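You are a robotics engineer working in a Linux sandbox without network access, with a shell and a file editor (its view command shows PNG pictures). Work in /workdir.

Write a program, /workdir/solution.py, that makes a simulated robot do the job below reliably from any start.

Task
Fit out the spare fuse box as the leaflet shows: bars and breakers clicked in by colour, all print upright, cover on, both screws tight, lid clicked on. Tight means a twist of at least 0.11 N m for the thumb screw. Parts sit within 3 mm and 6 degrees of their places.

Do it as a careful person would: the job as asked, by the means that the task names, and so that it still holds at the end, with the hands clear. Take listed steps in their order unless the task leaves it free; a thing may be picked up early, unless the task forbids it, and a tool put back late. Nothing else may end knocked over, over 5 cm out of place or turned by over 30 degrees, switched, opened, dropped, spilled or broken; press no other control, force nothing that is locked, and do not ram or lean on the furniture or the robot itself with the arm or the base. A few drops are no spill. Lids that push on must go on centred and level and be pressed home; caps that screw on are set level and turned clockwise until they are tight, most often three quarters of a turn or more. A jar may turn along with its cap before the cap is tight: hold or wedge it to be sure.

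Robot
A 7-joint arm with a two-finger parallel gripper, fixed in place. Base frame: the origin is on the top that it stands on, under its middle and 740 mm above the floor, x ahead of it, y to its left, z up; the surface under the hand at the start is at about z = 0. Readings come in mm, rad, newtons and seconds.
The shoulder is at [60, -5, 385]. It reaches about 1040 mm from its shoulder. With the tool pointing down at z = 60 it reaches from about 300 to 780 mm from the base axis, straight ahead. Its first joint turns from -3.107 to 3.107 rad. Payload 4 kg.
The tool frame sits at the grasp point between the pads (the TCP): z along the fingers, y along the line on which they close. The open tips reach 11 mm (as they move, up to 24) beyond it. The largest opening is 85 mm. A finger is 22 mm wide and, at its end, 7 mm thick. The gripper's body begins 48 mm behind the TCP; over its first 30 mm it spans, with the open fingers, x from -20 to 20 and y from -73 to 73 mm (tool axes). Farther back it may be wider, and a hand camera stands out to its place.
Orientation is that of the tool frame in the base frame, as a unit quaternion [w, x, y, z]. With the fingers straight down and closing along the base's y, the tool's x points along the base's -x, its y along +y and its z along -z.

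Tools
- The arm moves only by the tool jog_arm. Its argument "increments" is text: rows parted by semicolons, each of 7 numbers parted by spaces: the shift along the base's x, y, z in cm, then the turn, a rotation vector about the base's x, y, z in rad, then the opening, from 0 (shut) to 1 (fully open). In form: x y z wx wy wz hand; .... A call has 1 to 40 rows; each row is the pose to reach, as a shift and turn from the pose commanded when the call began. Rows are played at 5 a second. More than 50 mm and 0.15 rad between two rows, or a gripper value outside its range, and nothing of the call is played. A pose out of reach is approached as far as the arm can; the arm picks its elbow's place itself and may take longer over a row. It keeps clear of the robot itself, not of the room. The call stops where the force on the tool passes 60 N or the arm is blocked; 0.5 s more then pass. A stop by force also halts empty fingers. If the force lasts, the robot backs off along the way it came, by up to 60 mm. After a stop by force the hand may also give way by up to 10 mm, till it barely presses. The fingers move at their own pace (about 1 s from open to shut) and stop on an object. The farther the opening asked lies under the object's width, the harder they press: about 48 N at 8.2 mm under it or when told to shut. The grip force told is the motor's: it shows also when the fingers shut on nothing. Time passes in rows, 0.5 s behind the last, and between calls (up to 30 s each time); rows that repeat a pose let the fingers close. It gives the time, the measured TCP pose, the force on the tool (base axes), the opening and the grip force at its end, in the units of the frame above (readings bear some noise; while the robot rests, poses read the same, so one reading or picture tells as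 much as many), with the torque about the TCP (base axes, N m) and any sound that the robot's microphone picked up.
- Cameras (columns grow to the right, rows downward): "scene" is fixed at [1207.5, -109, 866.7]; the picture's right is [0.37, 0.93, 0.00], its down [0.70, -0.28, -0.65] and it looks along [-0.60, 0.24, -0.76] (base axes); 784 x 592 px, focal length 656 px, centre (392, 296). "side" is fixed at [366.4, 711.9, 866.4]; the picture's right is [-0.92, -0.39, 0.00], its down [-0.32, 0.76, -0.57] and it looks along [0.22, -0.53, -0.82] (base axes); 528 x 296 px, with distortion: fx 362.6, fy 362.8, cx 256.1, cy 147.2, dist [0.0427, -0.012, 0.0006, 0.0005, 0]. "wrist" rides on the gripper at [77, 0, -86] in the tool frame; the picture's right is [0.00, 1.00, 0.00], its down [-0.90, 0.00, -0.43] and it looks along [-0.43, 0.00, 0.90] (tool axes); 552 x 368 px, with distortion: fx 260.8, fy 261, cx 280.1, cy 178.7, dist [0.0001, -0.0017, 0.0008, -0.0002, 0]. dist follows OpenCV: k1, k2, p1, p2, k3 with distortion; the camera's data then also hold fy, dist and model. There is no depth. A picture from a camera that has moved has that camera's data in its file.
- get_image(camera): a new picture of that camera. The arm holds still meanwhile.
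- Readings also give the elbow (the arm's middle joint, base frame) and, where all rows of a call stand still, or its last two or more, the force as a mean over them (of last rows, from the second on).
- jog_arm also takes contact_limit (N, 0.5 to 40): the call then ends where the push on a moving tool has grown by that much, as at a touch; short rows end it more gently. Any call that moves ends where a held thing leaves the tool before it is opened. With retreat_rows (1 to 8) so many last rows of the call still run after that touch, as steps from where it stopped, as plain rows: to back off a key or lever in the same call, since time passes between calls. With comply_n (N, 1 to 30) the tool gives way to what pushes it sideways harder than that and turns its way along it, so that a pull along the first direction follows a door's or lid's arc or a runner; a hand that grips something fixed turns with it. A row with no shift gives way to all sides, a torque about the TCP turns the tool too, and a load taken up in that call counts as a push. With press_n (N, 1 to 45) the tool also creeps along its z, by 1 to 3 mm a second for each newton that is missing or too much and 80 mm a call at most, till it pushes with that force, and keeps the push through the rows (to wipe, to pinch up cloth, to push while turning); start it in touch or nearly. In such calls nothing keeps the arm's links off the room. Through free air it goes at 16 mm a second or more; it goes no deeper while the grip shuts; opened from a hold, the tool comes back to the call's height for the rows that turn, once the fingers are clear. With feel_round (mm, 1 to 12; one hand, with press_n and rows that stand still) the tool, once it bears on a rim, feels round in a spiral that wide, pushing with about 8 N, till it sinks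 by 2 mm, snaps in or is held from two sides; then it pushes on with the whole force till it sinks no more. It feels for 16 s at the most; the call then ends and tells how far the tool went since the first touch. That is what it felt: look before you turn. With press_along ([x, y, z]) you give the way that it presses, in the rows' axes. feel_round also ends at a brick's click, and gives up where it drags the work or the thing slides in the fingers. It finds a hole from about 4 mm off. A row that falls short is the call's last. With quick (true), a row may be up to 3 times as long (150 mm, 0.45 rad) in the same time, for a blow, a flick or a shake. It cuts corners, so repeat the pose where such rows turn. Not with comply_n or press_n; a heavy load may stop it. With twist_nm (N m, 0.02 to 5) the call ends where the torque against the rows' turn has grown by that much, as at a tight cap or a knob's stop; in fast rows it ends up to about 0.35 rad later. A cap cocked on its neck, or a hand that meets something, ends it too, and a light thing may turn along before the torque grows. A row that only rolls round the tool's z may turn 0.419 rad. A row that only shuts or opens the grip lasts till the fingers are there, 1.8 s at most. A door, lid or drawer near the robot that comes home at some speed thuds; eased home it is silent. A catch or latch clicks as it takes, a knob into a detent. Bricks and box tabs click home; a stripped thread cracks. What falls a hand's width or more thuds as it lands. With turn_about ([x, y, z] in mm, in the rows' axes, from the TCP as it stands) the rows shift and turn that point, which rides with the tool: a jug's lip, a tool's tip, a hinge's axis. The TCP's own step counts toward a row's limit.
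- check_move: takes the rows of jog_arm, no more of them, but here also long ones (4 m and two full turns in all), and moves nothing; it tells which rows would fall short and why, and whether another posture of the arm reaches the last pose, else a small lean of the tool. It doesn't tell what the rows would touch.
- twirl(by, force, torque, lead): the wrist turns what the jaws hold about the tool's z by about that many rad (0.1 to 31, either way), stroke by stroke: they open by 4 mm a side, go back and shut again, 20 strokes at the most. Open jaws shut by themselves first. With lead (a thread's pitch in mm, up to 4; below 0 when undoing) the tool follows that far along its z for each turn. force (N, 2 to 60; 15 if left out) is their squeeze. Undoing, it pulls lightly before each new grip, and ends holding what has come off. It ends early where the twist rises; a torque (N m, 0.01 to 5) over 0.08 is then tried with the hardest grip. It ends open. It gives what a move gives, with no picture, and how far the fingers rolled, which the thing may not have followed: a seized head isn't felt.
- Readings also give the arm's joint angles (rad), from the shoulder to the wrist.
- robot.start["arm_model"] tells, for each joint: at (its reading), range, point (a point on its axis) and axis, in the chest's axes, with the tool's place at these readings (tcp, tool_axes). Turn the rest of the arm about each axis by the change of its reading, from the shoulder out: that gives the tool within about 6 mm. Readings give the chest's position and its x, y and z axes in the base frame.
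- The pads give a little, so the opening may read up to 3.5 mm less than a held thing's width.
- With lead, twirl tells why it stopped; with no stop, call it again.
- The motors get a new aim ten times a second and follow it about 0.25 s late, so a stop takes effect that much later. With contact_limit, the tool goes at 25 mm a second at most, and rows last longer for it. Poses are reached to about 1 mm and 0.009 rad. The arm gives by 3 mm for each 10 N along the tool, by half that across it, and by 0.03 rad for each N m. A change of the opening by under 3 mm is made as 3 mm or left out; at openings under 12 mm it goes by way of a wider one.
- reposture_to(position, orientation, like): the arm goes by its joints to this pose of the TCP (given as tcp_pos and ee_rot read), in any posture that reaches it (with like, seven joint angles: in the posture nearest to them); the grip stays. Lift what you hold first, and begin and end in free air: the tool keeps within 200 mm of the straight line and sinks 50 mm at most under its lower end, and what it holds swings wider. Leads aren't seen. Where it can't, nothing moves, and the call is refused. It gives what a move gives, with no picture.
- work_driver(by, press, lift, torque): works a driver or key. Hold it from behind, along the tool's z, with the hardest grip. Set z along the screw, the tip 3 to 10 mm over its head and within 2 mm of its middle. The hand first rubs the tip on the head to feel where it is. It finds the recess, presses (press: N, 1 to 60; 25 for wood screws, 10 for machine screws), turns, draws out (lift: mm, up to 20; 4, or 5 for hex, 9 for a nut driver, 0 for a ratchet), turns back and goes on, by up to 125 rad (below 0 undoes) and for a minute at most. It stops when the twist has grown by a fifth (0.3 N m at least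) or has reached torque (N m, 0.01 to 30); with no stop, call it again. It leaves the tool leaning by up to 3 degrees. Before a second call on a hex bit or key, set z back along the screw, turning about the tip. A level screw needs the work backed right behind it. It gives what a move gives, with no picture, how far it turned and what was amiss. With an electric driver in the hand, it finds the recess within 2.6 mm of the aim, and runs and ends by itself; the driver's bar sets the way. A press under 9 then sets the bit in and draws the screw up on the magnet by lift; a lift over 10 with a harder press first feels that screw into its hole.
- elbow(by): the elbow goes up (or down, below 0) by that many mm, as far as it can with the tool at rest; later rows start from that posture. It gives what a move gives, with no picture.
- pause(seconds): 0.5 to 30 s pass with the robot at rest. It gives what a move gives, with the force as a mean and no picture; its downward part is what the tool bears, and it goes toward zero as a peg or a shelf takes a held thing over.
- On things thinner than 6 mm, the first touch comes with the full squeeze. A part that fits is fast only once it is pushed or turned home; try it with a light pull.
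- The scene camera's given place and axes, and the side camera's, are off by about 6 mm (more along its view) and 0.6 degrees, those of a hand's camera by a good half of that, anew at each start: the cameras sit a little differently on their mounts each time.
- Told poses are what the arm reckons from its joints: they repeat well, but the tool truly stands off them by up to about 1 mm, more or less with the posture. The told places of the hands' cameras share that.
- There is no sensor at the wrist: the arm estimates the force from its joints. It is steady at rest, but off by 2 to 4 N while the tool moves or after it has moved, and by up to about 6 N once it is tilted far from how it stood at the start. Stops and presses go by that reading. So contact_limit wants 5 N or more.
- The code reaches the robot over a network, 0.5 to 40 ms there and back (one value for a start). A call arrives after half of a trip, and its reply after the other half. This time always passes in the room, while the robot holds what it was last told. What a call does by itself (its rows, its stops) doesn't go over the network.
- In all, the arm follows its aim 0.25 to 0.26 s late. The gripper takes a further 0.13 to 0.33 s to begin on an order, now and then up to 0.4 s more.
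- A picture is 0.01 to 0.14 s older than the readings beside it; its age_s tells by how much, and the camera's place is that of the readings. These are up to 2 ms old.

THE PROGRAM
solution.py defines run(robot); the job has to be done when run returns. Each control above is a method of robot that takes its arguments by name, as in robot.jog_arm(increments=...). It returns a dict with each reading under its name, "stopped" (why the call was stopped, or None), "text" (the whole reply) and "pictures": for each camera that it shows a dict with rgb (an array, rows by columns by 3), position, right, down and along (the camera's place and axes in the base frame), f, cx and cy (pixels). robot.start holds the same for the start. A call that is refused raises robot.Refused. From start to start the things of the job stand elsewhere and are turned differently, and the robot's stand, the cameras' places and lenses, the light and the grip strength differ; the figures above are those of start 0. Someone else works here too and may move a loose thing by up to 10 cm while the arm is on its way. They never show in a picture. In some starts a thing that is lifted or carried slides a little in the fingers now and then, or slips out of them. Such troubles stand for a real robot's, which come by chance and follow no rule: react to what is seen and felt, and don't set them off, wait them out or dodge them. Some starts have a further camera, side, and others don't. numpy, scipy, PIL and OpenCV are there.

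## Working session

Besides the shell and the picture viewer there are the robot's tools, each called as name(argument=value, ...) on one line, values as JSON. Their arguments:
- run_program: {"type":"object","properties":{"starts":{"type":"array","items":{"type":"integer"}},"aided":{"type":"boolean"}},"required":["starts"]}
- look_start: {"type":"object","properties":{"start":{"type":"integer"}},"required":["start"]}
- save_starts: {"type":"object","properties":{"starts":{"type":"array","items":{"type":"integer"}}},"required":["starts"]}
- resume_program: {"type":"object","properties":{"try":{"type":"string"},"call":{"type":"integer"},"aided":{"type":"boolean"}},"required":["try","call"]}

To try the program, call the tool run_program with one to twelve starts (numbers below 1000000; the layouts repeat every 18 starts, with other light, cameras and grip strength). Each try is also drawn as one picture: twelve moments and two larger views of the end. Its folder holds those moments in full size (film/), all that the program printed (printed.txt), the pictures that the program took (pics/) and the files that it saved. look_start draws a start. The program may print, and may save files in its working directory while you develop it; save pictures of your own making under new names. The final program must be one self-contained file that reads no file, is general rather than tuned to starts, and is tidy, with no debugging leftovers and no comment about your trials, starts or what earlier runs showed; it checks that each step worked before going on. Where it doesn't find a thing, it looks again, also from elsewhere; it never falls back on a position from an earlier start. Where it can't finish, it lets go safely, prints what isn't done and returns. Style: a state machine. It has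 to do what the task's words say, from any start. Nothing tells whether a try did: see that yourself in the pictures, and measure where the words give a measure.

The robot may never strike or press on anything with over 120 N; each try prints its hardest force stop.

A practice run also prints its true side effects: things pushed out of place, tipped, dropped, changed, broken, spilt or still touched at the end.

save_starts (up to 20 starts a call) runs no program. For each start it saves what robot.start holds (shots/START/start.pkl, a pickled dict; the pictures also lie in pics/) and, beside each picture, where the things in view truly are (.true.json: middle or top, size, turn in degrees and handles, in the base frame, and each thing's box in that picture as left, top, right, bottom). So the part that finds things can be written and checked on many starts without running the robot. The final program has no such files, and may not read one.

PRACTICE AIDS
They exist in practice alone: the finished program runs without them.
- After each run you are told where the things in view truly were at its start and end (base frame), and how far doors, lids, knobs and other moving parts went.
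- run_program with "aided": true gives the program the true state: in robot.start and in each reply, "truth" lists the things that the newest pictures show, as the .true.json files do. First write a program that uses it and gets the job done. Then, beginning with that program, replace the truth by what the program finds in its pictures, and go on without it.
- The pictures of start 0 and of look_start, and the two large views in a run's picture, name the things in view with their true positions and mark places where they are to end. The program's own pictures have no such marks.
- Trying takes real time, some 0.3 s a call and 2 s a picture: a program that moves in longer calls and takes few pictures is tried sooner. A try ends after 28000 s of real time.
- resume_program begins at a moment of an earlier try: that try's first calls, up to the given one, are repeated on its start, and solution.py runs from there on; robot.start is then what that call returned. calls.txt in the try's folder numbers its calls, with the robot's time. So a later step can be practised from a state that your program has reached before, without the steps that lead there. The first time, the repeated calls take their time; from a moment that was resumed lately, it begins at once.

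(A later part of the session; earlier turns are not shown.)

```bash
cd /workdir; cat src/65_plan.py src/70_eye.py
```

```text
# ----------------------------------------------------------------------------
# Planning grips, regrasps, viewpoints and routes
# ----------------------------------------------------------------------------

LEAST_GAP = 1.8
MOST_LEAN = 62 * DEG
STANDOFF = 90.0
SCREW_DROP = 5.0        # a screw is let go this far before it is down in the holder
# One row per grip: the tool's pose in the thing, the width held, a merit, and a number shared by like grips.
Grips = namedtuple('Grips', 'tool width merit group')
# A grip, where the thing is to go with it, and whether that is its place.
Plan = namedtuple('Plan', 'tool width goal final merit')


def only(grips, which):
    return Grips(*(field[which] for field in grips))


def opening_for(width):
    return min(FULL_OPEN, width + 10)


@lru_cache(maxsize=None)
def grips_of(kind):
    """All the ways in which the pads can take a thing without the hand meeting it elsewhere."""
    rows = []
    for rank, (axis, (low, high), first, second) in enumerate(kind.faces):
        across, one, two = np.roll(np.eye(3), -axis, 0)
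        face = grid([(low + high) / 2], spread(*first, 1), spread(*second, 1)) @ [across, one, two]
        width = float(high - low)
        whole = min(np.ptp(first), 20) * min(np.ptp(second), 20)
        tools, merits, groups = [], [], []
        for group, (tilt, side) in enumerate(grid(np.arange(0, 360, 7.5) * DEG, [-1, 1])):
            way = np.cos(tilt) * one + np.sin(tilt) * two
            rot = np.array([np.cross(side * across, way), side * across, way]).T
            aside, _, deep = ((face - face.mean(0)) @ rot).T
            wide = max(np.ptp(first), np.ptp(second)) > 45
            if wide:
                offsets = grid(np.arange(-60, 61, 6.0), np.arange(-60, 61, 3.0))
            else:
                offsets = grid([-9, -6, -4, -2, 0, 2, 4, 6, 9], deep.max() + np.arange(-14.5, 7, 1.5))
            touch = (np.abs(aside - offsets[:, :1]) < PAD_HALF) & (np.abs(deep - offsets[:, 1:] + 12) < 12)
            share = touch.sum(1) / whole
            off_middle = np.linalg.norm(touch @ (face - face.mean(0)), axis=1) / (touch.sum(1) + 1)
            merit = np.sqrt(share) - 0.005 * off_middle - (0 if wide else 0.01) * np.abs(offsets[:, 0]) - 0.15 * (rank > 0)
            keep = share > 0.2
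            tools.append(poses(rot, face.mean(0) + (offsets[keep] - [0, tip_reach(width)]) @ rot.T[::2]))
            merits.append(merit[keep])
            groups.append(np.full(keep.sum(), 100 * rank + group))
        tools, merits, groups = map(np.concatenate, (tools, merits, groups))
        keep = clearance(hand_boxes(width + 2), tools, boxes_of(kind.shape.hulls), 2.0) > 0.8
        rows.append((tools[keep], np.full(keep.sum(), width), merits[keep], groups[keep]))
    return Grips(*map(np.concatenate, zip(*rows)))


@lru_cache(maxsize=None)
def clears(kind, rest):
    """Which of the grips keep the hand above the level top on which the thing is set down."""
    grips = grips_of(kind)
    tools = shift(z=SCREW_DROP * (kind is SCREW and rest == 0)) @ kind.rests[rest] @ grips.tool
    result = tools[:, 2, 2] < -np.cos(MOST_LEAN)
    for width in np.unique(grips.width):
        which = np.flatnonzero(result & (grips.width == width))
        corners = corners_of(hand_boxes(width)).reshape(-1, 3)
        result[which] = (tools[which, 2, :3] @ corners.T + tools[which, 2, 3:]).min(1) > LEAST_GAP
    return result


@lru_cache(maxsize=None)
def ladder(kind):
    """The rests from which a thing can be stood up, the nearest first, each with the grips that lead on from it."""
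    rungs, reached = {}, clears(kind, 0)
    for _ in range(2):
        for rest in range(1, len(kind.rests)):
            if rest not in rungs and (clears(kind, rest) & reached).any():
                rungs[rest] = only(grips_of(kind), clears(kind, rest) & reached)
        reached = np.any([reached] + [clears(kind, rest) for rest in rungs], 0)
    return rungs


def way_out(tools):
    """The direction in which the open hand leaves a grip: between straight back and straight up."""
    across = tools[..., :3, 1]
    return unit(unit(Z - across * across[..., 2:]) - tools[..., :3, 2])


def backed(tools, distance):
    return poses(tools[..., :3, :3], tools[..., :3, 3] + distance * way_out(tools))


def centred(held, grip):
    """The pose in the tool that a thing takes as the pads, at about the planned grip, shut on it."""
    middle, across = apply(held, grip[:3, 3]), held[:3, :3] @ grip[:3, 1]
    return nudged(held, np.r_[-middle[1] * Y, rotation_vector(swing(across, Y))], middle)


def raised(frame, height):
    return shift(z=max(0, height - frame[2, 3])) @ frame


def best_of_groups(grips, count):
    order = np.lexsort((-grips.merit, grips.group))
    rank = np.arange(len(order)) - np.searchsorted(grips.group[order], grips.group[order])
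    return only(grips, order[rank < count])


def best_few(grips, count):
    grips = best_of_groups(grips, 1)
    return only(grips, np.argsort(-grips.merit)[:count])


class Planner:
    def __init__(self, bench, kinematics):
        self.bench, self.kinematics = bench, kinematics

    def merits(self, tools, widths, obstacles):
        """How well the hand can come to grips at these poses and leave them; minus infinity where it can't."""
        ease, down = np.zeros(len(tools)), tools[:, 2, 2] < -np.cos(MOST_LEAN)
        if down.any():
            ease[down] = np.minimum(*(self.kinematics.ease(backed(tools[down], distance)) for distance in (0, STANDOFF)))
        room = np.where(ease > 0, 6.0, -1)
        for width in np.unique(widths):
            opening = opening_for(width)
            for gape, distance in ((width, 0), (opening, 0), (opening, 12), (opening, 30), (opening, 55), (opening, STANDOFF)):
                left = np.flatnonzero((widths == width) & (room > LEAST_GAP))
                room[left] = np.minimum(room[left], clearance(hand_boxes(gape), backed(tools[left], distance), obstacles, 6.0))
        lean = np.arccos(np.clip(-tools[:, 2, 2], -1, 1))
        return np.where(room > LEAST_GAP, 0.3 * np.sqrt(np.abs(room) / 6) + 0.3 * ease - 0.25 * lean ** 2, -np.inf)

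    def table(self, thing, grips, frames):
        """The merit of the hand's pose for each pose of the thing and each grip."""
        tools = (np.reshape(frames, (-1, 1, 4, 4)) @ grips.tool).reshape(-1, 4, 4)
        merits = self.merits(tools, np.tile(grips.width, len(frames)), self.bench.obstacles(thing))
        return merits.reshape(len(frames), len(grips.width))

    def usable(self, thing, grips, frames):
        """Those of the grips that work in one of these poses of the thing, with that merit added."""
        merits = self.table(thing, grips, frames).max(0)
        return only(grips._replace(merit=grips.merit + merits), np.isfinite(merits))

    def pair(self, thing, grips, goals, bonus, final):
        """The best plan that puts the thing with one of the grips at one of the goals, or None."""
        merits = self.table(thing, grips, goals) + grips.merit + np.reshape(bonus, (-1, 1))
        if not np.isfinite(merits).any():
            return None
        goal, grip = np.unravel_index(merits.argmax(), merits.shape)
        return Plan(grips.tool[grip], grips.width[grip], goals[goal], final, merits.max())

    def spots(self, thing, rest):
        """Poses in which the thing can be set down on the board with room about it, and a bonus for each."""
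        bench = self.bench
        if thing.kind is SCREW and rest == 0:
            holes = [] if bench.holder.pose is None else [bench.holder.pose @ shift(x, 0, 2 + SCREW_DROP) for x in (-22, 22)]
            holes = [hole for hole in holes if not any(other is not thing and other.pose is not None
                     and np.linalg.norm(other.pose[:3, 3] - hole[:3, 3]) < 15 for other in bench.screws)]
            return (np.reshape(holes, (-1, 1, 4, 4)) @ SCREW.spins).reshape(-1, 4, 4), 0.0
        lying = shift(*-apply(thing.kind.rests[rest], thing.shape.middle)[:2], 10) @ thing.kind.rests[rest]
        x, y, yaw = grid(span(-400, 400, 25), span(-125, 125, 25), np.arange(0, 360, 22.5) * DEG).T
        goals = poses(rotations(np.outer(yaw, Z)), np.c_[x, y, 0 * x]) @ lying
        corners = np.abs(goals[:, :2, :3] @ thing.shape.corners.T + goals[:, :2, 3:]).max(2)
        inside = (BOARD.bounds[1, :2] - corners).min(1)
        goals, inside = bench.board @ goals[inside > 4], inside[inside > 4]
        loose = joined([boxes_of(shape.hulls, frame) for shape, frame in bench.others(thing) if shape is not BOARD])
        room = clearance(boxes_of(thing.shape.bounds), goals, loose, 45.0)
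        bonus = (0.3 * room / 45 + 0.2 * np.minimum(inside, 45) / 45
                 - np.abs(np.linalg.norm(goals[:, :2, 3], axis=1) - 550) / 1000
                 - np.linalg.norm(goals[:, :2, 3] - thing.middle[:2], axis=1) / 3000)
        goals, bonus = goals[room > 8], bonus[room > 8]
        chosen = distinct(thing.shape, goals, bonus, 160, thing.shape.radius * 0.35 + 25) if len(goals) else []
        return goals[chosen], bonus[chosen]

    def set_down(self, thing, rest, onward):
        """A plan that sets the thing down in one of its rests, where one of the onward grips can take it."""
        grips = self.usable(thing, only(grips_of(thing.kind), clears(thing.kind, rest)), [thing.pose])
        if not len(grips.merit) or not len(onward.merit):
            return None
        goals, bonus = self.spots(thing, rest)
        if not len(goals):
            return None
        onward = best_few(onward, 12)
        bonus = bonus + (self.table(thing, onward, goals) + onward.merit).max(1)
        return self.pair(thing, best_few(grips, 30), goals, bonus, False)

    def plan(self, thing):
        """The next move of a thing: to its place, else to stand upright, else to lie where it can be stood up."""
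        kind, grips = thing.kind, grips_of(thing.kind)
        goals = self.bench.box.pose @ thing.place @ kind.spins
        final = only(grips, (grips.tool[:, 2, 2] < 1e-6 - np.cos(kind.slant)) & (grips.group < 100))
        final = only(final, np.isfinite(self.table(thing, final, goals[::1 if kind.turns else 3]).max(0)))
        if kind.turns == 0:
            thing.pose = self.easiest_spin(thing, grips)
        plan = self.pair(thing, best_of_groups(self.usable(thing, final, [thing.pose]), 40 if kind.turns else 6), goals, 0, True)
        plan = plan or self.set_down(thing, 0, final)
        for rest, onward in ladder(kind).items():
            plan = plan or self.set_down(thing, rest, onward)
        return plan

    def easiest_spin(self, thing, grips):
        """The pose of a round thing, so turned about its axis that its grips are best had."""
        frames = thing.pose @ turn(Z, np.arctan2(-thing.pose[2, 1], -thing.pose[2, 0])) @ thing.kind.spins[:12 if abs(thing.pose[2, 2]) > 0.9 else 1]
        grips = best_of_groups(grips, 4)
        return frames[(self.table(thing, grips, frames) + grips.merit).max(1).argmax()]

    def viewpoint(self, point, distance, tool, camera, load, obstacles, unlike=()):
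        """A pose near the tool's that has a point in clear view, from another side than some eyes; or None."""
        heading, lean = grid(np.arange(0, 360, 15) * DEG, np.array([-25, -12, 0, 15, 30, 45]) * DEG).T
        rot = np.array([tool_rotation(*angles) for angles in zip(heading, lean)])
        eyes = point - distance * rot @ unit(camera[:3, 2] - 0.08 * camera[:3, 1])
        tools = poses(rot, eyes - rot @ camera[:3, 3])
        ease = self.kinematics.ease(tools)
        cost = np.array([gap(tool, other)[1] for other in tools]) * 0.3 + 0.6 * np.abs(lean + 0.1) - ease
        for eye in unlike:
            cost += 3 * np.maximum(0.5 - np.arccos(np.clip(unit(eyes - point) @ unit(eye - point), -1, 1)), 0)
        usable = (ease > 0.1) & (clearance(load, tools, obstacles, 25.0) >= 25)
        others = [(shape, frame) for shape, frame in self.bench.others()
                  if np.linalg.norm(apply(frame, shape.middle) - point) > 20]
        for index in np.flatnonzero(usable):
            cost[index] += 2 * hidden(eyes[index], point[None] + 5 * Z, others)[0]
        return tools[np.where(usable, cost, np.inf).argmin()] if usable.any() else None

    def route(self, start, joints, target, load, obstacles, onward=()):
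        """Poses that lead up, across and down to the target and let the arm go on from there; or None."""
        kinematics, best = self.kinematics, (np.inf, None)
        ways = [lambda a, b, roll=roll: line(a, b, extra_roll=roll) for roll in (0, 2 * np.pi, -2 * np.pi)]
        ways.insert(1, lambda a, b: kinematics.sweep(kinematics.follow(joints, line(start, a))[-1], a, b))
        for way, lowest in itertools.product(ways, (20, 160)):
            for height in range(lowest if self.bench.leaflet is not None else 300, 420, 20):
                up, over = raised(start, height), raised(target, height)
                cruise = way(up, over)
                if clearance(load, refined([up] + cruise), obstacles, 16.0).min() >= 16:
                    break
            else:
                continue
            rise = line(start, up) + [up] if height > start[2, 3] else []
            descent = [over] + line(over, target) if height > target[2, 3] else []
            path = rise + cruise + descent
            strain = kinematics.strain(joints, path + list(onward))
            if strain + 0.02 * len(path) < best[0]:
                best = (strain + 0.02 * len(path), path)
            if strain < 0.3:
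                break
        return best[1]


# ----------------------------------------------------------------------------
# Keeping track of the things with the wrist camera
# ----------------------------------------------------------------------------

FOUND = 0.3         # the least score of a fit that is believed
IN_HAND = np.array([1, 0.15, 1, 0.15, 1, 0.15])


class Eye:
    def __init__(self, arm, bench):
        self.arm, self.bench = arm, bench
        self.gain, self.mount = np.ones(3), np.eye(4)
        self.told = inverse(arm.tool) @ View(arm.reading['pictures']['wrist'], self.gain).told

    @property
    def camera(self):
        """The camera's pose in the tool."""
        return self.told @ self.mount

    def picture(self, camera):
        return self.arm.robot.get_image(camera=camera)['pictures'][camera]

    def look(self, held=None):
        """A new view. held: the thing between the pads, if any."""
        view, tool = View(self.picture('wrist'), self.gain, self.mount), self.arm.tool
        mask_hand(view, tool, self.arm.opening, held and apply(inverse(tool) @ held.pose, held.shape.corners))
        return view

    def balance(self, views):
        """Sets the colours by the mat in these views, and returns them so corrected."""
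        self.gain = colour_gain([view.picture for view in views])
        balanced = [View(view.picture, self.gain, self.mount) for view in views]
        for new, old in zip(balanced, views):
            new.clear = old.clear
        return balanced

    def refit(self, thing, views, reach=4, frame=None):
        """The fit of a thing that rests near where it is thought to be: squarely on a face, unless it is seen to lean."""
        frame = thing.pose if frame is None else frame
        shape, others, reaches = thing.shape, self.bench.others(thing), (2 * reach, reach, 2, 2)
        square = fit(shape, thing.kind.levelled(frame), views, others, [6, 6, 0.5, 0.002, 0.002, 0.1], reaches)
        leaning = fit(shape, frame, views, others, [6, 6, 1.0, 0.05, 0.05, 0.1], reaches)
        square, leaning = rated(shape, square, views), rated(shape, leaning, views)
        return leaning if leaning.score > square.score + 0.05 else square

    def track(self, thing, view, earlier=()):
        """Brings a thing's pose up to date from a new view. False if it has been moved or is gone."""
        shape, others = thing.shape, self.bench.others(thing)
        stayed = self.refit(thing, [view])
        if thing is self.bench.box and stayed.count < 100:
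            return True
        guesses = poses(np.eye(3), grid(*[span(-100, 100, 5)] * 2, [0])) @ thing.pose
        other = best_fit(shape, guesses, [view], others, LEVEL)
        if stayed.score < FOUND or other.score > stayed.score + 0.1 and gap(other.pose, stayed.pose)[0] > 5:
            return False
        if earlier:
            jointly = self.refit(thing, [*earlier, view], 2)
            alone = rated(shape, fit(shape, jointly.pose, [view], others, [0.3] * 3 + [0.002] * 3, (2,)), [view])
            stayed = jointly if alone.score > stayed.score - 0.12 else stayed
        self.bench.put(thing, stayed.pose)
        return True

    def find(self, thing, views, places):
        """Searches the views for a thing. False if it doesn't show."""
        others = self.bench.others(thing)
        results = [search(thing.kind, views, others, places)]
        if thing.pose is not None:
            results.append(self.refit(thing, views))
        if thing.kind.tumbles and max([result.score for result in results if result] + [0]) < FOUND + 0.1:
            results.append(search(thing.kind, views, others, places, anyhow=True))
        best = max(filter(None, results), key=lambda result: result.score, default=None)
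        found = best is not None and best.score > FOUND
        self.bench.put(thing, self.refit(thing, views, 2, best.pose).pose if found else None)
        return found

    def in_hand(self, thing, view):
        """The fit of a thing between the pads, and whether it has slid from where it was thought to be."""
        axes, shape, others = self.arm.tool[:3, :3], thing.shape, self.bench.others(thing)
        stayed = rated(shape, fit(shape, thing.pose, [view], others, [0.5] * 3 + [0.012] * 3, (3, 2), axes), [view])
        frames, scores = climb(shape, np.tile(thing.pose, (10, 1, 1)), [view], IN_HAND, (5, 5, 4, 3, 2, 1.5), axes)
        slid = max((rated(shape, fit(shape, frame, [view], others, IN_HAND * [4, 4, 4, 0.1, 0.1, 0.1], (4, 2, 2), axes), [view])
                    for frame in [thing.pose, *frames[np.argsort(-scores)[:3]]]), key=lambda result: result.score)
        return (slid, True) if slid.score > stayed.score + 0.08 else (stayed, False)
```

```bash
cd /workdir; cat src/80_job.py; cat dev/hook.py dev/res.py dev/xlib.py dev/x1.py dev/p1.py
```

```text
# ----------------------------------------------------------------------------
# The job, as a state machine
# ----------------------------------------------------------------------------

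TOUCH = 7.0         # N by which the force grows where a guarded move meets something
FEEL = [(0, 0), (0, 0.8), (0, -0.8), (0.8, 0), (-0.8, 0), (0, 1.6), (0, -1.6), (1, 1), (-1, -1), (1, -1), (-1, 1)]
SQUEEZE = 10.0      # mm under a thing's width that give the full grip


class Trouble(Exception):
    """A step didn't work out."""


class Job:
    """Each state is a method that does one step, checks it and returns the next state."""

    def __init__(self, robot):
        self.arm, self.bench = Arm(robot), Bench()
        self.eye = Eye(self.arm, self.bench)
        self.planner = Planner(self.bench, self.arm.kinematics)
        self.part = None        # the part that is being worked on
        self.plan = None
        self.held = None        # its pose in the tool while it is in the hand
        self.gripped = None     # that pose as it was when the fingers shut, or after the last slide
        self.views = []         # those that have shown it where it now lies

    def run(self, state=None):
        state = state or self.find_board
        while state is not None:
            state = state()

    # Moves that the states share

    def load(self):
        """The bulk of the hand with what it holds."""
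        sets = [hand_boxes(round(max(self.arm.opening, self.arm.asked)))]
        return joined(sets + ([] if self.held is None else [boxes_of(self.part.shape.hulls, self.held)]))

    def obstacles(self):
        return self.bench.obstacles(None if self.held is None else self.part)

    def carry(self):
        if self.held is not None:
            self.part.pose = self.arm.tool @ self.held

    def travel(self, target, onward=()):
        arm = self.arm
        path = self.planner.route(arm.tool, arm.joints, target, self.load(), self.obstacles(), onward)
        if path is None:
            raise Trouble('no way leads there')
        arrived = arm.play(path + [target])
        self.carry()
        if not arrived or gap(arm.tool, target)[0] > 8:
            raise Trouble('the arm was held up')

    def step_to(self, target, step=15.0, **options):
        """A short straight move. False if it was stopped."""
        arrived = self.arm.move(target, step, **options)
        self.carry()
        return arrived

    def look_from(self, point, distance, heading, pitch):
        """Looks at a point along a heading, so far below the level."""
        camera = self.eye.camera
        rot = tool_rotation(heading, np.pi / 2 - pitch - angle_between(camera[:3, 2], Z))
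        self.travel(pose(rot, point - rot @ (camera[:3, 3] + distance * camera[:3, 2])))
        return self.eye.look()

    def look_round(self, point, distance, count):
        """Views of a point from several sides."""
        views = []
        for _ in range(count):
            target = self.planner.viewpoint(point, distance, self.arm.tool, self.eye.camera, self.load(),
                                            self.obstacles(), [view.eye for view in views])
            if target is not None:
                self.travel(target)
                views.append(self.eye.look())
        return views

    def sweep(self):
        """Views from above that cover the board."""
        board = self.bench.board
        stops = [apply(board, (x, 20, 0)) for x in (270, 90, -90, -250)]
        if np.linalg.norm(stops[0] - self.arm.tool[:3, 3]) > np.linalg.norm(stops[-1] - self.arm.tool[:3, 3]):
            stops.reverse()
        return [self.look_from(stop, 370, yaw_of(board) + np.pi / 2, 88 * DEG) for stop in stops]

    def look_at_held(self):
        """Takes a picture and finds how the part sits between the pads."""
        self.part.pose = self.arm.tool @ self.gripped
        view = self.eye.look(self.part)
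        result, slid = self.eye.in_hand(self.part, view)
        if result.score < FOUND:
            raise Trouble('it does not show in the hand')
        self.part.pose, self.held = result.pose, inverse(self.arm.tool) @ result.pose
        if slid:
            self.gripped = self.held
        return view

    def back_off(self, distance):
        self.arm.play([backed(self.arm.tool, min(way, distance)) for way in (8, 20, 40, 65, STANDOFF, STANDOFF)])

    def let_go(self):
        """Opens the fingers and backs away."""
        arm = self.arm
        arm.set_fingers(opening_for(self.plan.width))
        self.held = None
        self.back_off(STANDOFF)

    # States

    def find_board(self):
        arm, bench = self.arm, self.bench
        bench.board = find_board([arm.reading['pictures']['scene']])
        arm.move(raised(arm.tool, 390))
        return self.find_leaflet

    def find_leaflet(self):
        arm, bench, eye = self.arm, self.bench, self.eye
        heading = yaw_of(bench.board) + np.pi / 2
        above = pose(tool_rotation(heading), apply(bench.board, (0, -40, 390)))
        arm.repose(above)
        eye.balance([eye.look()])
        view = self.look_from(apply(bench.board, (0, 230, 140)), 330, heading, 40 * DEG)
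        bench.leaflet = find_leaflet([view], bench.board).pose
        return self.survey

    def survey(self):
        bench, eye = self.bench, self.eye
        views = eye.balance(self.sweep())
        if not eye.find(bench.box, views, bench.places()):
            raise Trouble('the box does not show')
        heading, middle = yaw_of(bench.board) + np.pi / 2, apply(bench.box.pose, (0, 0, 10))
        views += [self.look_from(middle, 260, heading + side, pitch * DEG)
                  for side, pitch in ((np.pi / 2, 65), (0, 70), (-np.pi / 2, 75))]
        eye.mount, bench.box.pose = calibrate(BOX.shape, bench.box.pose, views, eye.mount)
        bench.board = fit(BOARD, bench.board, views[:4], (), (20, 20, 0.01, 1e-4, 1e-4, 0.05), (16, 8, 4, 2)).pose
        for thing in [bench.cover, *bench.modules[::-1], *bench.bars, bench.holder, *bench.screws, bench.lid]:
            eye.find(thing, views, bench.places())
        return self.choose

    def choose(self):
        self.part = next((part for part in self.bench.parts if not part.fitted), None)
        return self.locate if self.part else None

    def locate(self):
        part, bench = self.part, self.bench
        if part.pose is None and not self.eye.find(part, self.sweep(), bench.places()):
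            raise Trouble('it does not show')
        self.views = self.look_round(part.middle, 170 + part.shape.radius, 2)
        if not self.eye.find(part, self.views, bench.places(part.middle, 120)):
            return self.locate
        return self.reach

    def reach(self):
        arm, part = self.arm, self.part
        self.plan = self.planner.plan(part)
        if self.plan is None:
            raise Trouble('no grip can be had')
        arm.asked = opening_for(self.plan.width)
        grip = part.pose @ self.plan.tool
        self.travel(backed(grip, STANDOFF), [grip])
        return self.approach

    def approach(self):
        """Comes to the grip in stages, and looks after each whether the part is still there."""
        part, plan = self.part, self.plan
        for distance in (STANDOFF, 35, 0):
            free = distance == STANDOFF or self.step_to(backed(part.pose @ plan.tool, distance), contact_limit=TOUCH)
            self.views.append(self.eye.look())
            if not (free and self.eye.track(part, self.views[-1], self.views[:-1])):
                self.back_off(STANDOFF - distance)
                return self.locate
        return self.grasp

    def grasp(self):
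        arm, part, plan = self.arm, self.part, self.plan
        self.held = inverse(arm.tool) @ part.pose
        arm.set_fingers(max(0, plan.width - SQUEEZE))
        if not -4.5 < arm.opening - plan.width < 2.5:
            raise Trouble('the fingers did not close on it')
        self.held = self.gripped = centred(self.held, plan.tool)
        arm.play([shift(z=height) @ arm.tool for height in (3, 8, 16, 28, 45, 60, 60, 60)])
        self.carry()
        self.look_at_held()
        return self.bring if plan.final else self.set_down

    def aim(self, goal, offset):
        return goal @ shift(*offset) @ inverse(self.held)

    def set_down(self):
        part, goal = self.part, self.plan.goal
        tool = goal @ inverse(self.held)
        self.travel(shift(z=30) @ tool, [tool])
        self.look_at_held()
        tool = goal @ inverse(self.held)
        self.step_to(shift(z=8) @ tool)
        self.step_to(shift(z=-2) @ tool, 1.5, contact_limit=5)
        self.let_go()
        part.pose = goal
        return self.locate

    def goal(self):
        """The part's pose in its place, turned as it is planned to arrive."""
        goals = self.bench.box.pose @ self.part.place @ self.part.kind.spins
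        return min(goals, key=lambda goal: gap(goal, self.plan.goal)[1])

    def bring(self):
        part, bench = self.part, self.bench
        for number, offset in enumerate(part.approach):
            tool = bench.over(self.goal(), offset) @ inverse(self.held)
            if number == 0:
                self.travel(tool, [self.goal() @ inverse(self.held)])
            elif not self.step_to(tool, contact_limit=TOUCH):
                raise Trouble('it met something above its place')
            view = self.look_at_held()
            if not self.eye.track(bench.box, view):
                raise Trouble('the box has moved')
        return self.seat

    def seat(self):
        """Lowers the part till it bears; where it lands on an edge, tries again a little aside."""
        arm, part, bench = self.arm, self.part, self.bench
        tool, height = self.goal() @ inverse(self.held), part.approach[-1][2] - 3
        for aside in FEEL:
            self.step_to(bench.over(tool, (*aside, height + 1.5)), 5)
            self.step_to(bench.over(tool, (*aside, -4)), 2, contact_limit=TOUCH)
            height = arm.tool[2, 3] - tool[2, 3]
            if height < part.proud:
                return self.press if part.snaps else self.leave
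            self.step_to(shift(z=2) @ arm.tool)
        raise Trouble('it does not go into its place')

    def push(self, most):
        """Presses straight down, giving way to the sides, till something snaps; then takes the load off."""
        arm = self.arm
        arm.heard = ''
        arm.nudge((0, 0, 1))
        aim, zero, top = arm.tool[:3, 3], arm.force, arm.tool[2, 3]
        inward = -unit(aim * [1, 1, 0])
        while 'snap' not in arm.heard and arm.force[2] - zero[2] < most and arm.tool[2, 3] > top - 9:
            bearing = arm.force[2] - zero[2] > 3
            offset = 0.2 * (arm.force - zero) * [1, 1, 0] * bearing + 0.8 * inward * bearing - 3 * Z
            aim = aim + offset
            if not arm.nudge(offset):
                aim = arm.tool[:3, 3]
                break
        arm.nudge(arm.tool[:3, 3] - aim)
        self.carry()
        return 'snap' in arm.heard

    def press(self):
        if not self.push(48):
            raise Trouble('it did not click')
        return self.leave

    def leave(self):
        part, bench = self.part, self.bench
        self.look_at_held()
        self.let_go()
        part.fitted = True
        bench.put(bench.box, bench.box.pose)
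        return self.tighten if part.kind is SCREW else self.choose

    def tighten(self):
        raise Trouble('screw')


def run(robot):
    Job(robot).run()


# ---- development hooks ----
import pickle, time, traceback
np.set_printoptions(precision=2, suppress=True, linewidth=200)
LOG = open('log.txt', 'w')
DEV = dict(calls=0, pics=0, job=None, t0=time.time())
def log(*a): print(*a, file=LOG, flush=True)
def show(T): return 'None' if T is None else f"{np.round(T[:3,3],1)} rpy {np.round(Rotation.from_matrix(T[:3,:3]).as_euler('xyz',degrees=True),1)}"
KNOWN = {'mean force', "joints allow a turn about the tool's z of", 'stopped', 'text', 'clock', 'tcp_pos', 'ee_rot', 'force', 'torque', 'gripper_width', 'grasp_force', 'joint angles', 'elbow', 'chest position', 'chest axes', 'truth', 'pictures'}
_call = Arm.call
def call(self, name, **k):
    r = _call(self, name, **k); DEV['calls'] += 1
    o = ' '.join(f'{a[:5]}={b}' for a, b in k.items() if a not in ('increments', 'like', 'position', 'orientation', 'press_along'))
    extra = [l for l in r['text'].split('\n') if l.split(':')[0] not in KNOWN]
    log(f"   #{DEV['calls']} t={r['clock']:.0f} {name[:5]}x{k.get('increments','').count(';')+1} {o or ''} -> {np.array(r['tcp_pos'])} F{np.array(r['force'])} w{r['gripper_width']}", (r['stopped'] or '')[:int(60 if name == 'jog_arm' else 400)], [e for e in extra if e != r['stopped']] or '')
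    return r
Arm.call = call
_picture = Eye.picture
def picture(self, camera):
    DEV['calls'] += 1
    return _picture(self, camera)
Eye.picture = picture
def snapshot(job):
    b = job.bench
    return dict(board=b.board, leaflet=b.leaflet, poses=[t.pose for t in b.things], fitted=[t.fitted for t in b.things], gain=job.eye.gain, mount=job.eye.mount, told=job.eye.told,
                held=job.held, gripped=job.gripped, part=None if job.part is None else b.things.index(job.part), plan=None if job.plan is None else tuple(job.plan), asked=job.arm.asked, calls=DEV['calls'], joints=job.arm.joints, tool=job.arm.tool, opening=job.arm.opening, reading={k: v for k, v in job.arm.reading.items() if k not in ('pictures', 'text')}, extra={k: v for k, v in vars(job).items() if k in ('tries', 'moves')})
_look = Eye.look
def look(self, *a):
    v = _look(self, *a); DEV['pics'] += 1
    p = dict(v.picture); p['rgb'] = cv2.imencode('.png', p['rgb'])[1]
    pickle.dump(dict(picture=p, **snapshot(DEV['job'])), open(f"v{DEV['pics']:03d}.pk", 'wb')); log(f"   #{DEV['calls']} picture v{DEV['pics']:03d}")
    return v
Eye.look = look
def traced(cls, name, fmt):
    f = getattr(cls, name)
    def g(self, *a, **k):
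        t = time.process_time(); before = getattr(a[0], 'pose', None) if a else None
        r = f(self, *a, **k); log('  ', name, fmt(self, a, r, before), f'({time.process_time()-t:.1f}s)'); return r
    setattr(cls, name, g)
def moved_by(a, b): return '' if a is None or b is None else 'moved %s %.1fdeg' % (b[:3, 3] - a[:3, 3], gap(a, b)[1] / DEG)
traced(Eye, 'refit', lambda s, a, r, b: f'{a[0].name} x{len(a[1])} {r.score:.2f} n{r.count:.0f} {moved_by(b, r.pose)}')
traced(Eye, 'track', lambda s, a, r, b: f'{a[0].name} {r} {moved_by(b, a[0].pose)}')
traced(Eye, 'find', lambda s, a, r, b: f'{a[0].name} {r} {show(a[0].pose)} {moved_by(b, a[0].pose)}')
traced(Eye, 'in_hand', lambda s, a, r, b: f'{"SLID " * r[1]}{r[0].score:.2f} n{r[0].count:.0f} intool {moved_by(inverse(s.arm.tool) @ b, inverse(s.arm.tool) @ r[0].pose)} inbox {show(inverse(s.bench.box.pose) @ r[0].pose) if s.bench.box.pose is not None else None}')
traced(Planner, 'plan', lambda s, a, r, b: 'None' if r is None else f'final={r.final} w={r.width} tool {show(r.tool)} lean {np.arccos(-(b @ r.tool)[2, 2]) / DEG:.0f}>{np.arccos(min(1, -(r.goal @ r.tool)[2, 2])) / DEG:.0f} goal {show(r.goal)}')
STATES = 'find_board find_leaflet survey choose locate reach approach grasp set_down bring seat press leave tighten'.split()
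def as_state(name):
    f = getattr(Job, name)
    def g(self):
        log(f"== {name} {self.part.name if self.part else ''} #{DEV['calls']} t={self.arm.reading['clock']:.0f} real={time.time()-DEV['t0']:.0f}")
        pickle.dump(snapshot(self), open(f"s{DEV['calls']:04d}_{name}.pk", 'wb'))
        return f(self)
    g.__name__ = name; setattr(Job, name, g)
for _n in STATES: as_state(_n)
def restore(job, s):
    b = job.bench; b.board, b.leaflet = s['board'], s['leaflet']
    for t, p, f in zip(b.things, s['poses'], s['fitted']): t.pose, t.fitted = p, f
    job.eye.gain, job.eye.mount, job.eye.told = s['gain'], s['mount'], s['told']; job.held = s['held']; job.gripped = s.get('gripped', s['held']); job.arm.asked = s['asked']
    job.part = None if s['part'] is None else b.things[s['part']]; job.plan = s['plan'] and Plan(*s['plan']); DEV['calls'] = s['calls']
RESUME = None
class Proxy:
    def __init__(self, robot, start): self._r, self.start = robot, start
    def __getattr__(self, n): return getattr(self._r, n)
def run(robot):
    if RESUME:
        start, snap, pic, calls = pickle.loads(RESUME)
        now = robot.start
        robot = Proxy(robot, dict(start, pictures={'wrist': dict(pic, rgb=np.zeros((20, 20, 3), np.uint8))}))
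    job = DEV['job'] = Job(robot)
    if RESUME:
        restore(job, snap); job.arm.reading = now if 'tcp_pos' in now else snap['reading']; DEV['calls'] = calls; job.carry()
    pickle.dump({k: v for k, v in robot.start.items() if k != 'pictures'}, open('start.pk', 'wb'))
    try: main(job)
    except Exception: log(traceback.format_exc()); print(traceback.format_exc()[-400:])
def main(job): job.run()
# res.py run snapshot_call resume_call [exp.py | state]
import sys,glob,pickle,subprocess,os
d=sorted(glob.glob(f'/workdir/runs/{sys.argv[1]}*'))[0]; c=int(sys.argv[2])
f=sorted(glob.glob(f'{d}/s{c:04d}_*.pk'),key=os.path.getmtime)[-1]; state=f.split('/')[-1][6:-3]
pic=dict(pickle.load(open(sorted(glob.glob(f'{d}/v*.pk'))[0],'rb'))['picture'],rgb=None)
blob=pickle.dumps((pickle.load(open(f'{d}/start.pk','rb')),pickle.load(open(f,'rb')),pic,int(sys.argv[3])))
a=sys.argv[4] if len(sys.argv)>4 else state
code=open(a).read() if a.endswith('.py') else f'def main(job): job.run(job.{a})\n'
open('/workdir/dev/_r.py','w').write(f'RESUME = {blob!r}\n'+code)
subprocess.run(['/workdir/dev/build.sh','dev/hook.py','dev/_r.py']); print(d.split('/')[-1],state)
def rows(job, pts, **k):
    a = job.arm
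    r = a.call('jog_arm', increments='; '.join(' '.join(f'{v:.4f}' for v in [*(np.array(p) / 10), 0, 0, 0, a.asked / 85]) for p in pts), **k)
    job.carry(); return r
def safe_look(job):
    try: job.look_at_held()
    except Trouble as e: log(e)
def rows(job, pts, **k):
    a = job.arm
    r = a.call('jog_arm', increments='; '.join(' '.join(f'{v:.4f}' for v in [*(np.array(p) / 10), 0, 0, 0, a.asked / 85]) for p in pts), **k)
    job.carry(); return r
def safe_look(job):
    try: job.look_at_held()
    except Trouble as e: log(e)
def main(job):
    a = job.arm
    st = job.locate
    while st.__name__ != 'seat': st = st()
    job.step_to(shift(z=16) @ job.goal() @ inverse(job.held))
    log('goal tool', show(job.goal() @ inverse(job.held)))
    a.nudge((0, 0, 0)); z = a.force[2]
    for i in range(14):
        rows(job, [(0, 0, -1.5)] * 3)
        if a.force[2] - z > 7: break
    safe_look(job)
    rows(job, [(0, 0, 3)] * 3)
    job.part.pose = a.tool @ job.held
    job.let_go()
    job.eye.look()
    job.look_round(job.part.middle, 170, 2)
exec(open('/workdir/dev/lib.py').read())
import os
def mk(n):
    st=pickle.load(open(f'/workdir/runs/006_start{n}/start.pk','rb')); W=pickle.load(open(f'dev/w{n}.pk','rb')); b=Bench(); b.board,b.leaflet=pickle.load(open(f'dev/b{n}.pk','rb'))
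    for t,k in zip(b.things,'box holder bbar gbar main green red blue yellow purple cover screw screw2 lid'.split()): t.pose=W[k] if t.kind is not SCREW else t.kind.levelled(W[k])
    return b,Planner(b,Kinematics(st))
if __name__=='__main__':
  for n in map(int,sys.argv[1:]):
    b,P=mk(n); s=''; K=P.kinematics
    T=pose(tool_rotation(yaw_of(b.board)+np.pi/2),apply(b.board,(0,-40,300))); q=K.follow(K.postures(T)[0][0],[T])[0]
    def go(T2,load,ob,on):
        global T,q,s
        t0=time.time(); path=P.route(T,q,T2,load,ob,[on])
        if path is None: s+=' NOROUTE'; q=K.follow(K.postures(T2)[0][0],[T2])[0]
        else: q=K.follow(q,path)[-1]
        if abs(q[2])>1.2: s+=f' q3={q[2]:.1f}'
        if abs(q[2])>.5:
            qa=K.follow(K.postures(T2)[0][0],[T2])[0]
            if abs(qa[6]-q[6])>2: s+=' flip'
            q=qa
        if time.time()-t0>3: s+=f' r{time.time()-t0:.0f}s'
        T=T2
    for p in b.parts:
        s+=f' |{p.name.split()[0]}'
        for i in range(4):
            if os.environ.get('ONLY','') not in p.name: break
            t0=time.time(); pl=P.plan(p)
            if pl is None: s+=' NONE'; break
            a,c=p.pose@pl.tool,pl.goal@pl.tool
            if not(pl.final and 'breaker' in p.name): s+=f" {np.arccos(min(1,-a[2,2]))/DEG:.0f}>{np.arccos(min(1,-c[2,2]))/DEG:.0f}"+(f'({time.time()-t0:.0f}s)' if time.time()-t0>2 else '')+(f'x{pl.tool[0,3]:.0f}' if p.name in('cover','lid') else '')
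            go(backed(a,90),hand_boxes(round(opening_for(pl.width))),b.obstacles(),a)
            T=shift(z=60)@a; q=K.follow(q,[a,T])[-1]
            go(b.over(c,p.approach[0]) if pl.final else shift(z=30)@c,joined([hand_boxes(round(pl.width)),boxes_of(p.shape.hulls,inverse(pl.tool))]),b.obstacles(p),c)
            T=backed(c,90); q=K.follow(q,[c,T])[-1]
            p.pose=pl.goal
            if pl.final: break
        p.fitted=True; b.put(b.box,b.box.pose)
    print(n,s,flush=True)
```

```bash
cd /workdir; export OMP_NUM_THREADS=1 OPENBLAS_NUM_THREADS=1; cat dev/build.sh dev/lg.sh dev/v.py; cat dev/lib.py | head -60; (ONLY=screw timeout 500 python dev/p1.py 0 1 3 4 7 > /tmp/pa.txt 2>&1 &); ONLY=screw timeout 500 python dev/p1.py 9 10 14 16 17; cat /tmp/pa.txt
```

```text
#!/bin/sh
cd /workdir; cat src/*.py "$@" > solution.py; python3 -m py_compile solution.py
#!/bin/sh
# lg.sh run [from-pattern] : brief log
cat /workdir/runs/$1*/log.txt | sed -n "/${2:-.}/,\$p" | grep -v "picture v\|jog_ax[0-9]*  -> [^F]*F[^w]*w[0-9.]* *$\|== choose" | sed 's/  */ /g; s/\[ /[/g; s/ \]/]/g; s/([0-9].[0-9]s)//' | cut -c1-${3:-200}
exec(open('/workdir/dev/lib.py').read())
# v.py run mode k cols n n n ; mode r = raw, d = drawn part+box ; crop via env C
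import os
r,mode,k,cols=sys.argv[1],sys.argv[2],float(sys.argv[3]),int(sys.argv[4]); crop=eval(os.environ.get('C','None')); ims=[]
for n in map(int,sys.argv[5:]):
    v=vload(r,n); b=v.bench
    im=raw(v,k,crop) if mode=='r' else draw(v,[(t.shape,t.pose) for t in b.things if t.pose is not None and (mode=='a' or t in (v.part,b.box))],k,crop,b.others())
    cv2.putText(im,str(n),(5,18),0,0.6,(0,255,255),2); ims.append(im)
mont(ims,'/workdir/v/o.png',cols)
import glob,pickle,sys,time,json
for _f in sorted(glob.glob('/workdir/src/*.py')): exec(compile(open(_f).read(),_f,'exec'))
np.set_printoptions(precision=2,suppress=True,linewidth=170)
def draw(view,items,k=3,crop=None,others=(),rot=True,pad=25):
    im=np.clip(255*(np.clip(view.picture['rgb']/255.,0,1))**0.8,0,255).astype(np.uint8)[:,:,::-1]
    im=cv2.resize(im,None,fx=k,fy=k,interpolation=cv2.INTER_CUBIC); allp=[]
    for shape,T in items:
        o=Outline(shape,T,view,[x for x in others if x[1] is not T],3); m,w=o.misses(T,0.9); allp.append(o.pixels)
        for p,ww in zip(o.pixels,w/o.worth):
            cv2.circle(im,tuple(int(v) for v in np.round(((p+.5)*k-.5)*4)),4,(0,255,0) if ww>.4 else (0,0,255),-1,cv2.LINE_AA,2)
    if crop=='auto':
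        p=np.concatenate(allp)
        crop=None if len(p)==0 else [int(max(0,p[:,0].min()-pad)),int(max(0,p[:,1].min()-pad)),int(p[:,0].max()+pad),int(p[:,1].max()+pad)]
    if crop: im=im[int(crop[1]*k):int(crop[3]*k),int(crop[0]*k):int(crop[2]*k)]
    return np.ascontiguousarray(im[::-1,::-1]) if rot else im
def mont(ims,out,cols=3,maxw=1900):
    h=max(i.shape[0] for i in ims); w=max(i.shape[1] for i in ims)
    ims=[cv2.copyMakeBorder(i,0,h-i.shape[0],0,w-i.shape[1],0) for i in ims]
    while len(ims)%cols: ims.append(ims[0]*0)
    m=np.vstack([np.hstack(ims[i:i+cols]) for i in range(0,len(ims),cols)])
    if m.shape[1]>maxw: m=cv2.resize(m,None,fx=maxw/m.shape[1],fy=maxw/m.shape[1],interpolation=cv2.INTER_AREA)
    cv2.imwrite(out,m)
def show(T): return f"{np.round(T[:3,3],2)} rpy {np.round(Rotation.from_matrix(T[:3,:3]).as_euler('xyz',degrees=True),2)}"
def dims(shape,Ts,viewsets,reach=3,others=()):
    """how far each distinct face coordinate should move"""
    keys={};rows=[]
    for i,(T,views) in enumerate(zip(Ts,viewsets)):
        for v in views:
            o=Outline(shape,T,v,others,reach); m,w=o.misses(T,1.2); S=o.slopes(T,apply(T,shape.middle)); loc=S[:,:3]@T[:3,:3]
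            for p,mm,ww,s,l in zip(o.points,m,w,S,loc):
                r={('T',i,k):s[k] for k in range(6)}
                rod=[q for q in shape.rods if abs(np.hypot(p[0]-q[0],p[1]-q[1])-q[2])<.02 and q[3]-.02<p[2]<q[4]+.02]
                if rod:
                    q=rod[-1]; r[('r',round(q[2],1))]=l[:2]@unit(p[:2]-q[:2]); r[('x',abs(round(q[0],1)))]=l[0]*np.sign(q[0])
                    if min(abs(p[2]-q[3]),abs(p[2]-q[4]))<.02: r[('z',round(p[2],1))]=l[2]
                else:
                    for a in range(3):
                        if np.abs(np.r_[shape.low[:,a],shape.high[:,a]]-p[a]).min()<1e-6: r[('xyz'[a],abs(round(p[a],1)))]=l[a]*(np.sign(p[a]) if a<2 else 1)
                for k in r: keys.setdefault(k,len(keys))
                rows.append((r,mm,ww))
    A=np.zeros((len(rows),len(keys))); b=np.array([r[1] for r in rows]); w0=np.array([r[2] for r in rows])
    for j,(r,_,_) in enumerate(rows):
        for k,v in r.items(): A[j,keys[k]]=v
    reg=np.array([(1e-3 if k[2]<3 else 1) if k[0]=='T' else 1. for k in keys]); w=w0
    for it in range(5):
        H=(A.T*w)@A+np.diag(reg); x=np.linalg.solve(H,(A.T*w)@b); w=w0/(1+((b-A@x)/.5)**2)
    sd=np.sqrt(np.diag(np.linalg.inv(H)))
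    for a in 'xyzr': print(a,' '.join(f"{k[1]:g}>{k[1]+x[j]:.1f}"+('?' if sd[j]>.45 else '') for k,j in sorted((k,j) for k,j in keys.items() if k[0]==a) if sd[j]<.8))
def wire(im,view,boxes,k,col=(0,255,0)):
    S=grid([-1,1],[-1,1],[-1,1])
    for c,a,h in zip(*boxes):
        p=(view.project(c+(S*h)@a.T)+.5)*k-.5
        for i in range(8):
            for j in range(i):
                if (S[i]!=S[j]).sum()==1: cv2.line(im,tuple(int(x) for x in p[i]),tuple(int(x) for x in p[j]),col,1,cv2.LINE_AA)
    return im
def big(view,k,gam=0.6): return cv2.resize((255*(view.picture['rgb'][:,:,::-1]/255.)**gam).astype(np.uint8),None,fx=k,fy=k,interpolation=cv2.INTER_CUBIC)
def ld(run,n):
    d=pickle.load(open(f'/workdir/runs/{run}/{n}.pkl','rb')); d['p']=list(d['pictures'].values())[0]; return d
NAMES={'spare fuse box':'box','fuse box cover':'cover','blue neutral bar':'bbar','green earth bar':'gbar','wide main switch module':'main','six amp breaker':'green','ten amp breaker':'red','twenty amp breaker':'blue','twenty-five amp breaker':'yellow','thirty-two amp breaker':'purple','thumb screw':'screw','smoked lid':'lid'}
9  |blue |green |main |green |red |blue |yellow |purple |cover |left 15>15(4s) 38>52(4s) |right NONE |lid
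10  |blue |green |main |green |red |blue |yellow |purple |cover |left 45>45(4s) flip |right 7>8(5s) 30>60(5s) |lid
14  |blue |green |main |green |red |blue |yellow |purple |cover |left NONE |right 45>45(4s) |lid
16  |blue |green |main |green |red |blue |yellow |purple |cover |left NONE |right 8>7(5s) 30>60(4s) |lid
17  |blue |green |main |green |red |blue |yellow |purple |cover |left 7>7(5s) 38>52(4s) |right 23>22(5s) 30>60(5s) |lid
0  |blue |green |main |green |red |blue |yellow |purple |cover |left 30>60(4s) |right 8>7(4s) |lid
1  |blue |green |main |green |red |blue |yellow |purple |cover |left 30>60(4s) |right 7>8(5s) 30>60(5s) |lid
3  |blue |green |main |green |red |blue |yellow |purple |cover |left 8>8(5s) 30>60(5s) |right 30>60(4s) |lid
4  |blue |green |main |green |red |blue |yellow |purple |cover |left 30>30(5s) 30>60(5s) |right 15>15(5s) |lid
7  |blue |green |main |green |red |blue |yellow |purple |cover |left 15>15(5s) |right 8>7(5s) 30>60(5s) |lid
```

```bash
cd /workdir; ls runs/012_start1 | grep '^s0' | tail -5; tail -5 runs/013_start1/log.txt
```

```text
s0365_locate.pk
s0369_reach.pk
s0370_approach.pk
s0375_grasp.pk
s0378_set_down.pk
    ~~~~~~~~~~~^^^^^^^^^^^^^^^^^^^^^^^^^^^^
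  File "solution.py", line 1557, in travel
    raise Trouble('no way leads there')
<run_path>.Trouble: no way leads there
```

```bash
cd /workdir; python dev/res.py 012 365 365 dev/x1.py
```

```text
012_start1 locate
```

resume_program(try="012_start1", call=365)

```text
start 1: the program crashed; ended at 614 s after 0 calls; force stops 0; side effects: none; picture: runs/014_start1/film.png
truly, at the start (base frame, mm): spare fuse box middle [593.0, 56.0, 39.0], turned 135.0 degrees; fuse box cover middle [862.0, -83.0, 36.0], turned 135.0 degrees; blue neutral bar middle [761.0, 130.0, 16.0], turned -54.0 degrees; green earth bar middle [647.0, 217.0, 16.0], turned 94.0 degrees; wide main switch module middle [378.0, 450.0, 26.0], turned 135.0 degrees; six amp breaker middle [367.0, 304.0, 48.0], turned 135.0 degrees; ten amp breaker middle [463.0, 209.0, 48.0], turned 135.0 degrees; twenty amp breaker middle [481.0, 349.0, 48.0], turned 135.0 degrees; twenty-five amp breaker middle [415.0, 257.0, 48.0], turned 135.0 degrees; thirty-two amp breaker middle [434.0, 396.0, 48.0], turned 135.0 degrees; thumb screw middle [404.0, 96.0, 20.0], turned 146.0 degrees; thumb screw middle [276.0, 114.0, 10.0], turned 163.0 degrees; smoked lid middle [754.0, -217.0, 20.0], turned -22.0 degrees; fuse box leaflet middle [390.0, -135.0, 133.0], turned 141.0 degrees
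truly, at the end (base frame, mm): spare fuse box middle [593.0, 56.0, 39.0], turned 135.0 degrees; fuse box cover middle [594.0, 56.0, 58.0], turned 135.0 degrees; wide main switch module middle [625.0, 25.0, 56.0], turned 135.0 degrees; six amp breaker middle [606.0, 44.0, 56.0], turned 136.0 degrees; ten amp breaker middle [593.0, 56.0, 56.0], turned 136.0 degrees; twenty amp breaker middle [580.0, 69.0, 56.0], turned 136.0 degrees; twenty-five amp breaker middle [568.0, 81.0, 56.0], turned 136.0 degrees; thirty-two amp breaker middle [555.0, 94.0, 56.0], turned 136.0 degrees; thumb screw middle [403.0, 98.0, 20.0], turned 112.0 degrees; thumb screw middle [276.0, 114.0, 10.0], turned 163.0 degrees; smoked lid middle [755.0, -217.0, 20.0], turned -22.0 degrees; fuse box board middle [618.0, 81.0, 13.0], turned 135.0 degrees; fuse box leaflet middle [390.0, -135.0, 133.0], turned 141.0 degrees
Traceback (most recent call last):
  File "solution.py", line 1876, in run
    restore(job, snap); job.arm.reading = now if 'tcp_pos' in now else snap['reading']; DEV['calls'] = calls; job.carry()
    ~~~~~~~^^^^^^^^^^^
  File "solution.py", line 1864, in restore
    job.part = None if s['part'] is None else b.things[s['part']]; job.plan = s['plan'] and Plan(*s['plan']); DEV['calls'] = s['calls']
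                                                                                            ~~~~^^^^^^^^^^^^
TypeError: Plan.__new__() missing 1 required positional argument: 'merit'
```

```bash
cd /workdir; sed -i "s/Plan(\*s\['plan'\])/Plan(*(tuple(s['plan']) + (0,) * 3)[:len(Plan._fields)])/" dev/hook.py; python dev/res.py 012 365 365 dev/x1.py
```

```text
012_start1 locate
```

resume_program(try="012_start1", call=365)

```text
start 1: the program ran to its end; ended at 670 s after 42 calls; force stops 0; side effects: none; picture: runs/015_start1/film.png
truly, at the start (base frame, mm): spare fuse box middle [593.0, 56.0, 39.0], turned 135.0 degrees; fuse box cover middle [862.0, -83.0, 36.0], turned 135.0 degrees; blue neutral bar middle [761.0, 130.0, 16.0], turned -54.0 degrees; green earth bar middle [647.0, 217.0, 16.0], turned 94.0 degrees; wide main switch module middle [378.0, 450.0, 26.0], turned 135.0 degrees; six amp breaker middle [367.0, 304.0, 48.0], turned 135.0 degrees; ten amp breaker middle [463.0, 209.0, 48.0], turned 135.0 degrees; twenty amp breaker middle [481.0, 349.0, 48.0], turned 135.0 degrees; twenty-five amp breaker middle [415.0, 257.0, 48.0], turned 135.0 degrees; thirty-two amp breaker middle [434.0, 396.0, 48.0], turned 135.0 degrees; thumb screw middle [404.0, 96.0, 20.0], turned 146.0 degrees; thumb screw middle [276.0, 114.0, 10.0], turned 163.0 degrees; smoked lid middle [754.0, -217.0, 20.0], turned -22.0 degrees; fuse box leaflet middle [390.0, -135.0, 133.0], turned 141.0 degrees
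truly, at the end (base frame, mm): spare fuse box middle [593.0, 56.0, 39.0], turned 135.0 degrees; fuse box cover middle [594.0, 56.0, 58.0], turned 135.0 degrees; wide main switch module middle [625.0, 25.0, 56.0], turned 135.0 degrees; six amp breaker middle [606.0, 44.0, 56.0], turned 136.0 degrees; ten amp breaker middle [593.0, 56.0, 56.0], turned 136.0 degrees; twenty amp breaker middle [580.0, 69.0, 56.0], turned 136.0 degrees; twenty-five amp breaker middle [568.0, 81.0, 56.0], turned 136.0 degrees; thirty-two amp breaker middle [555.0, 94.0, 56.0], turned 136.0 degrees; thumb screw middle [403.0, 98.0, 20.0], turned 112.0 degrees; thumb screw middle [660.0, 9.0, 87.0], turned 166.0 degrees; smoked lid middle [755.0, -217.0, 20.0], turned -22.0 degrees; fuse box board middle [618.0, 81.0, 13.0], turned 135.0 degrees; fuse box leaflet middle [392.0, -135.0, 133.0], turned 140.0 degrees
```

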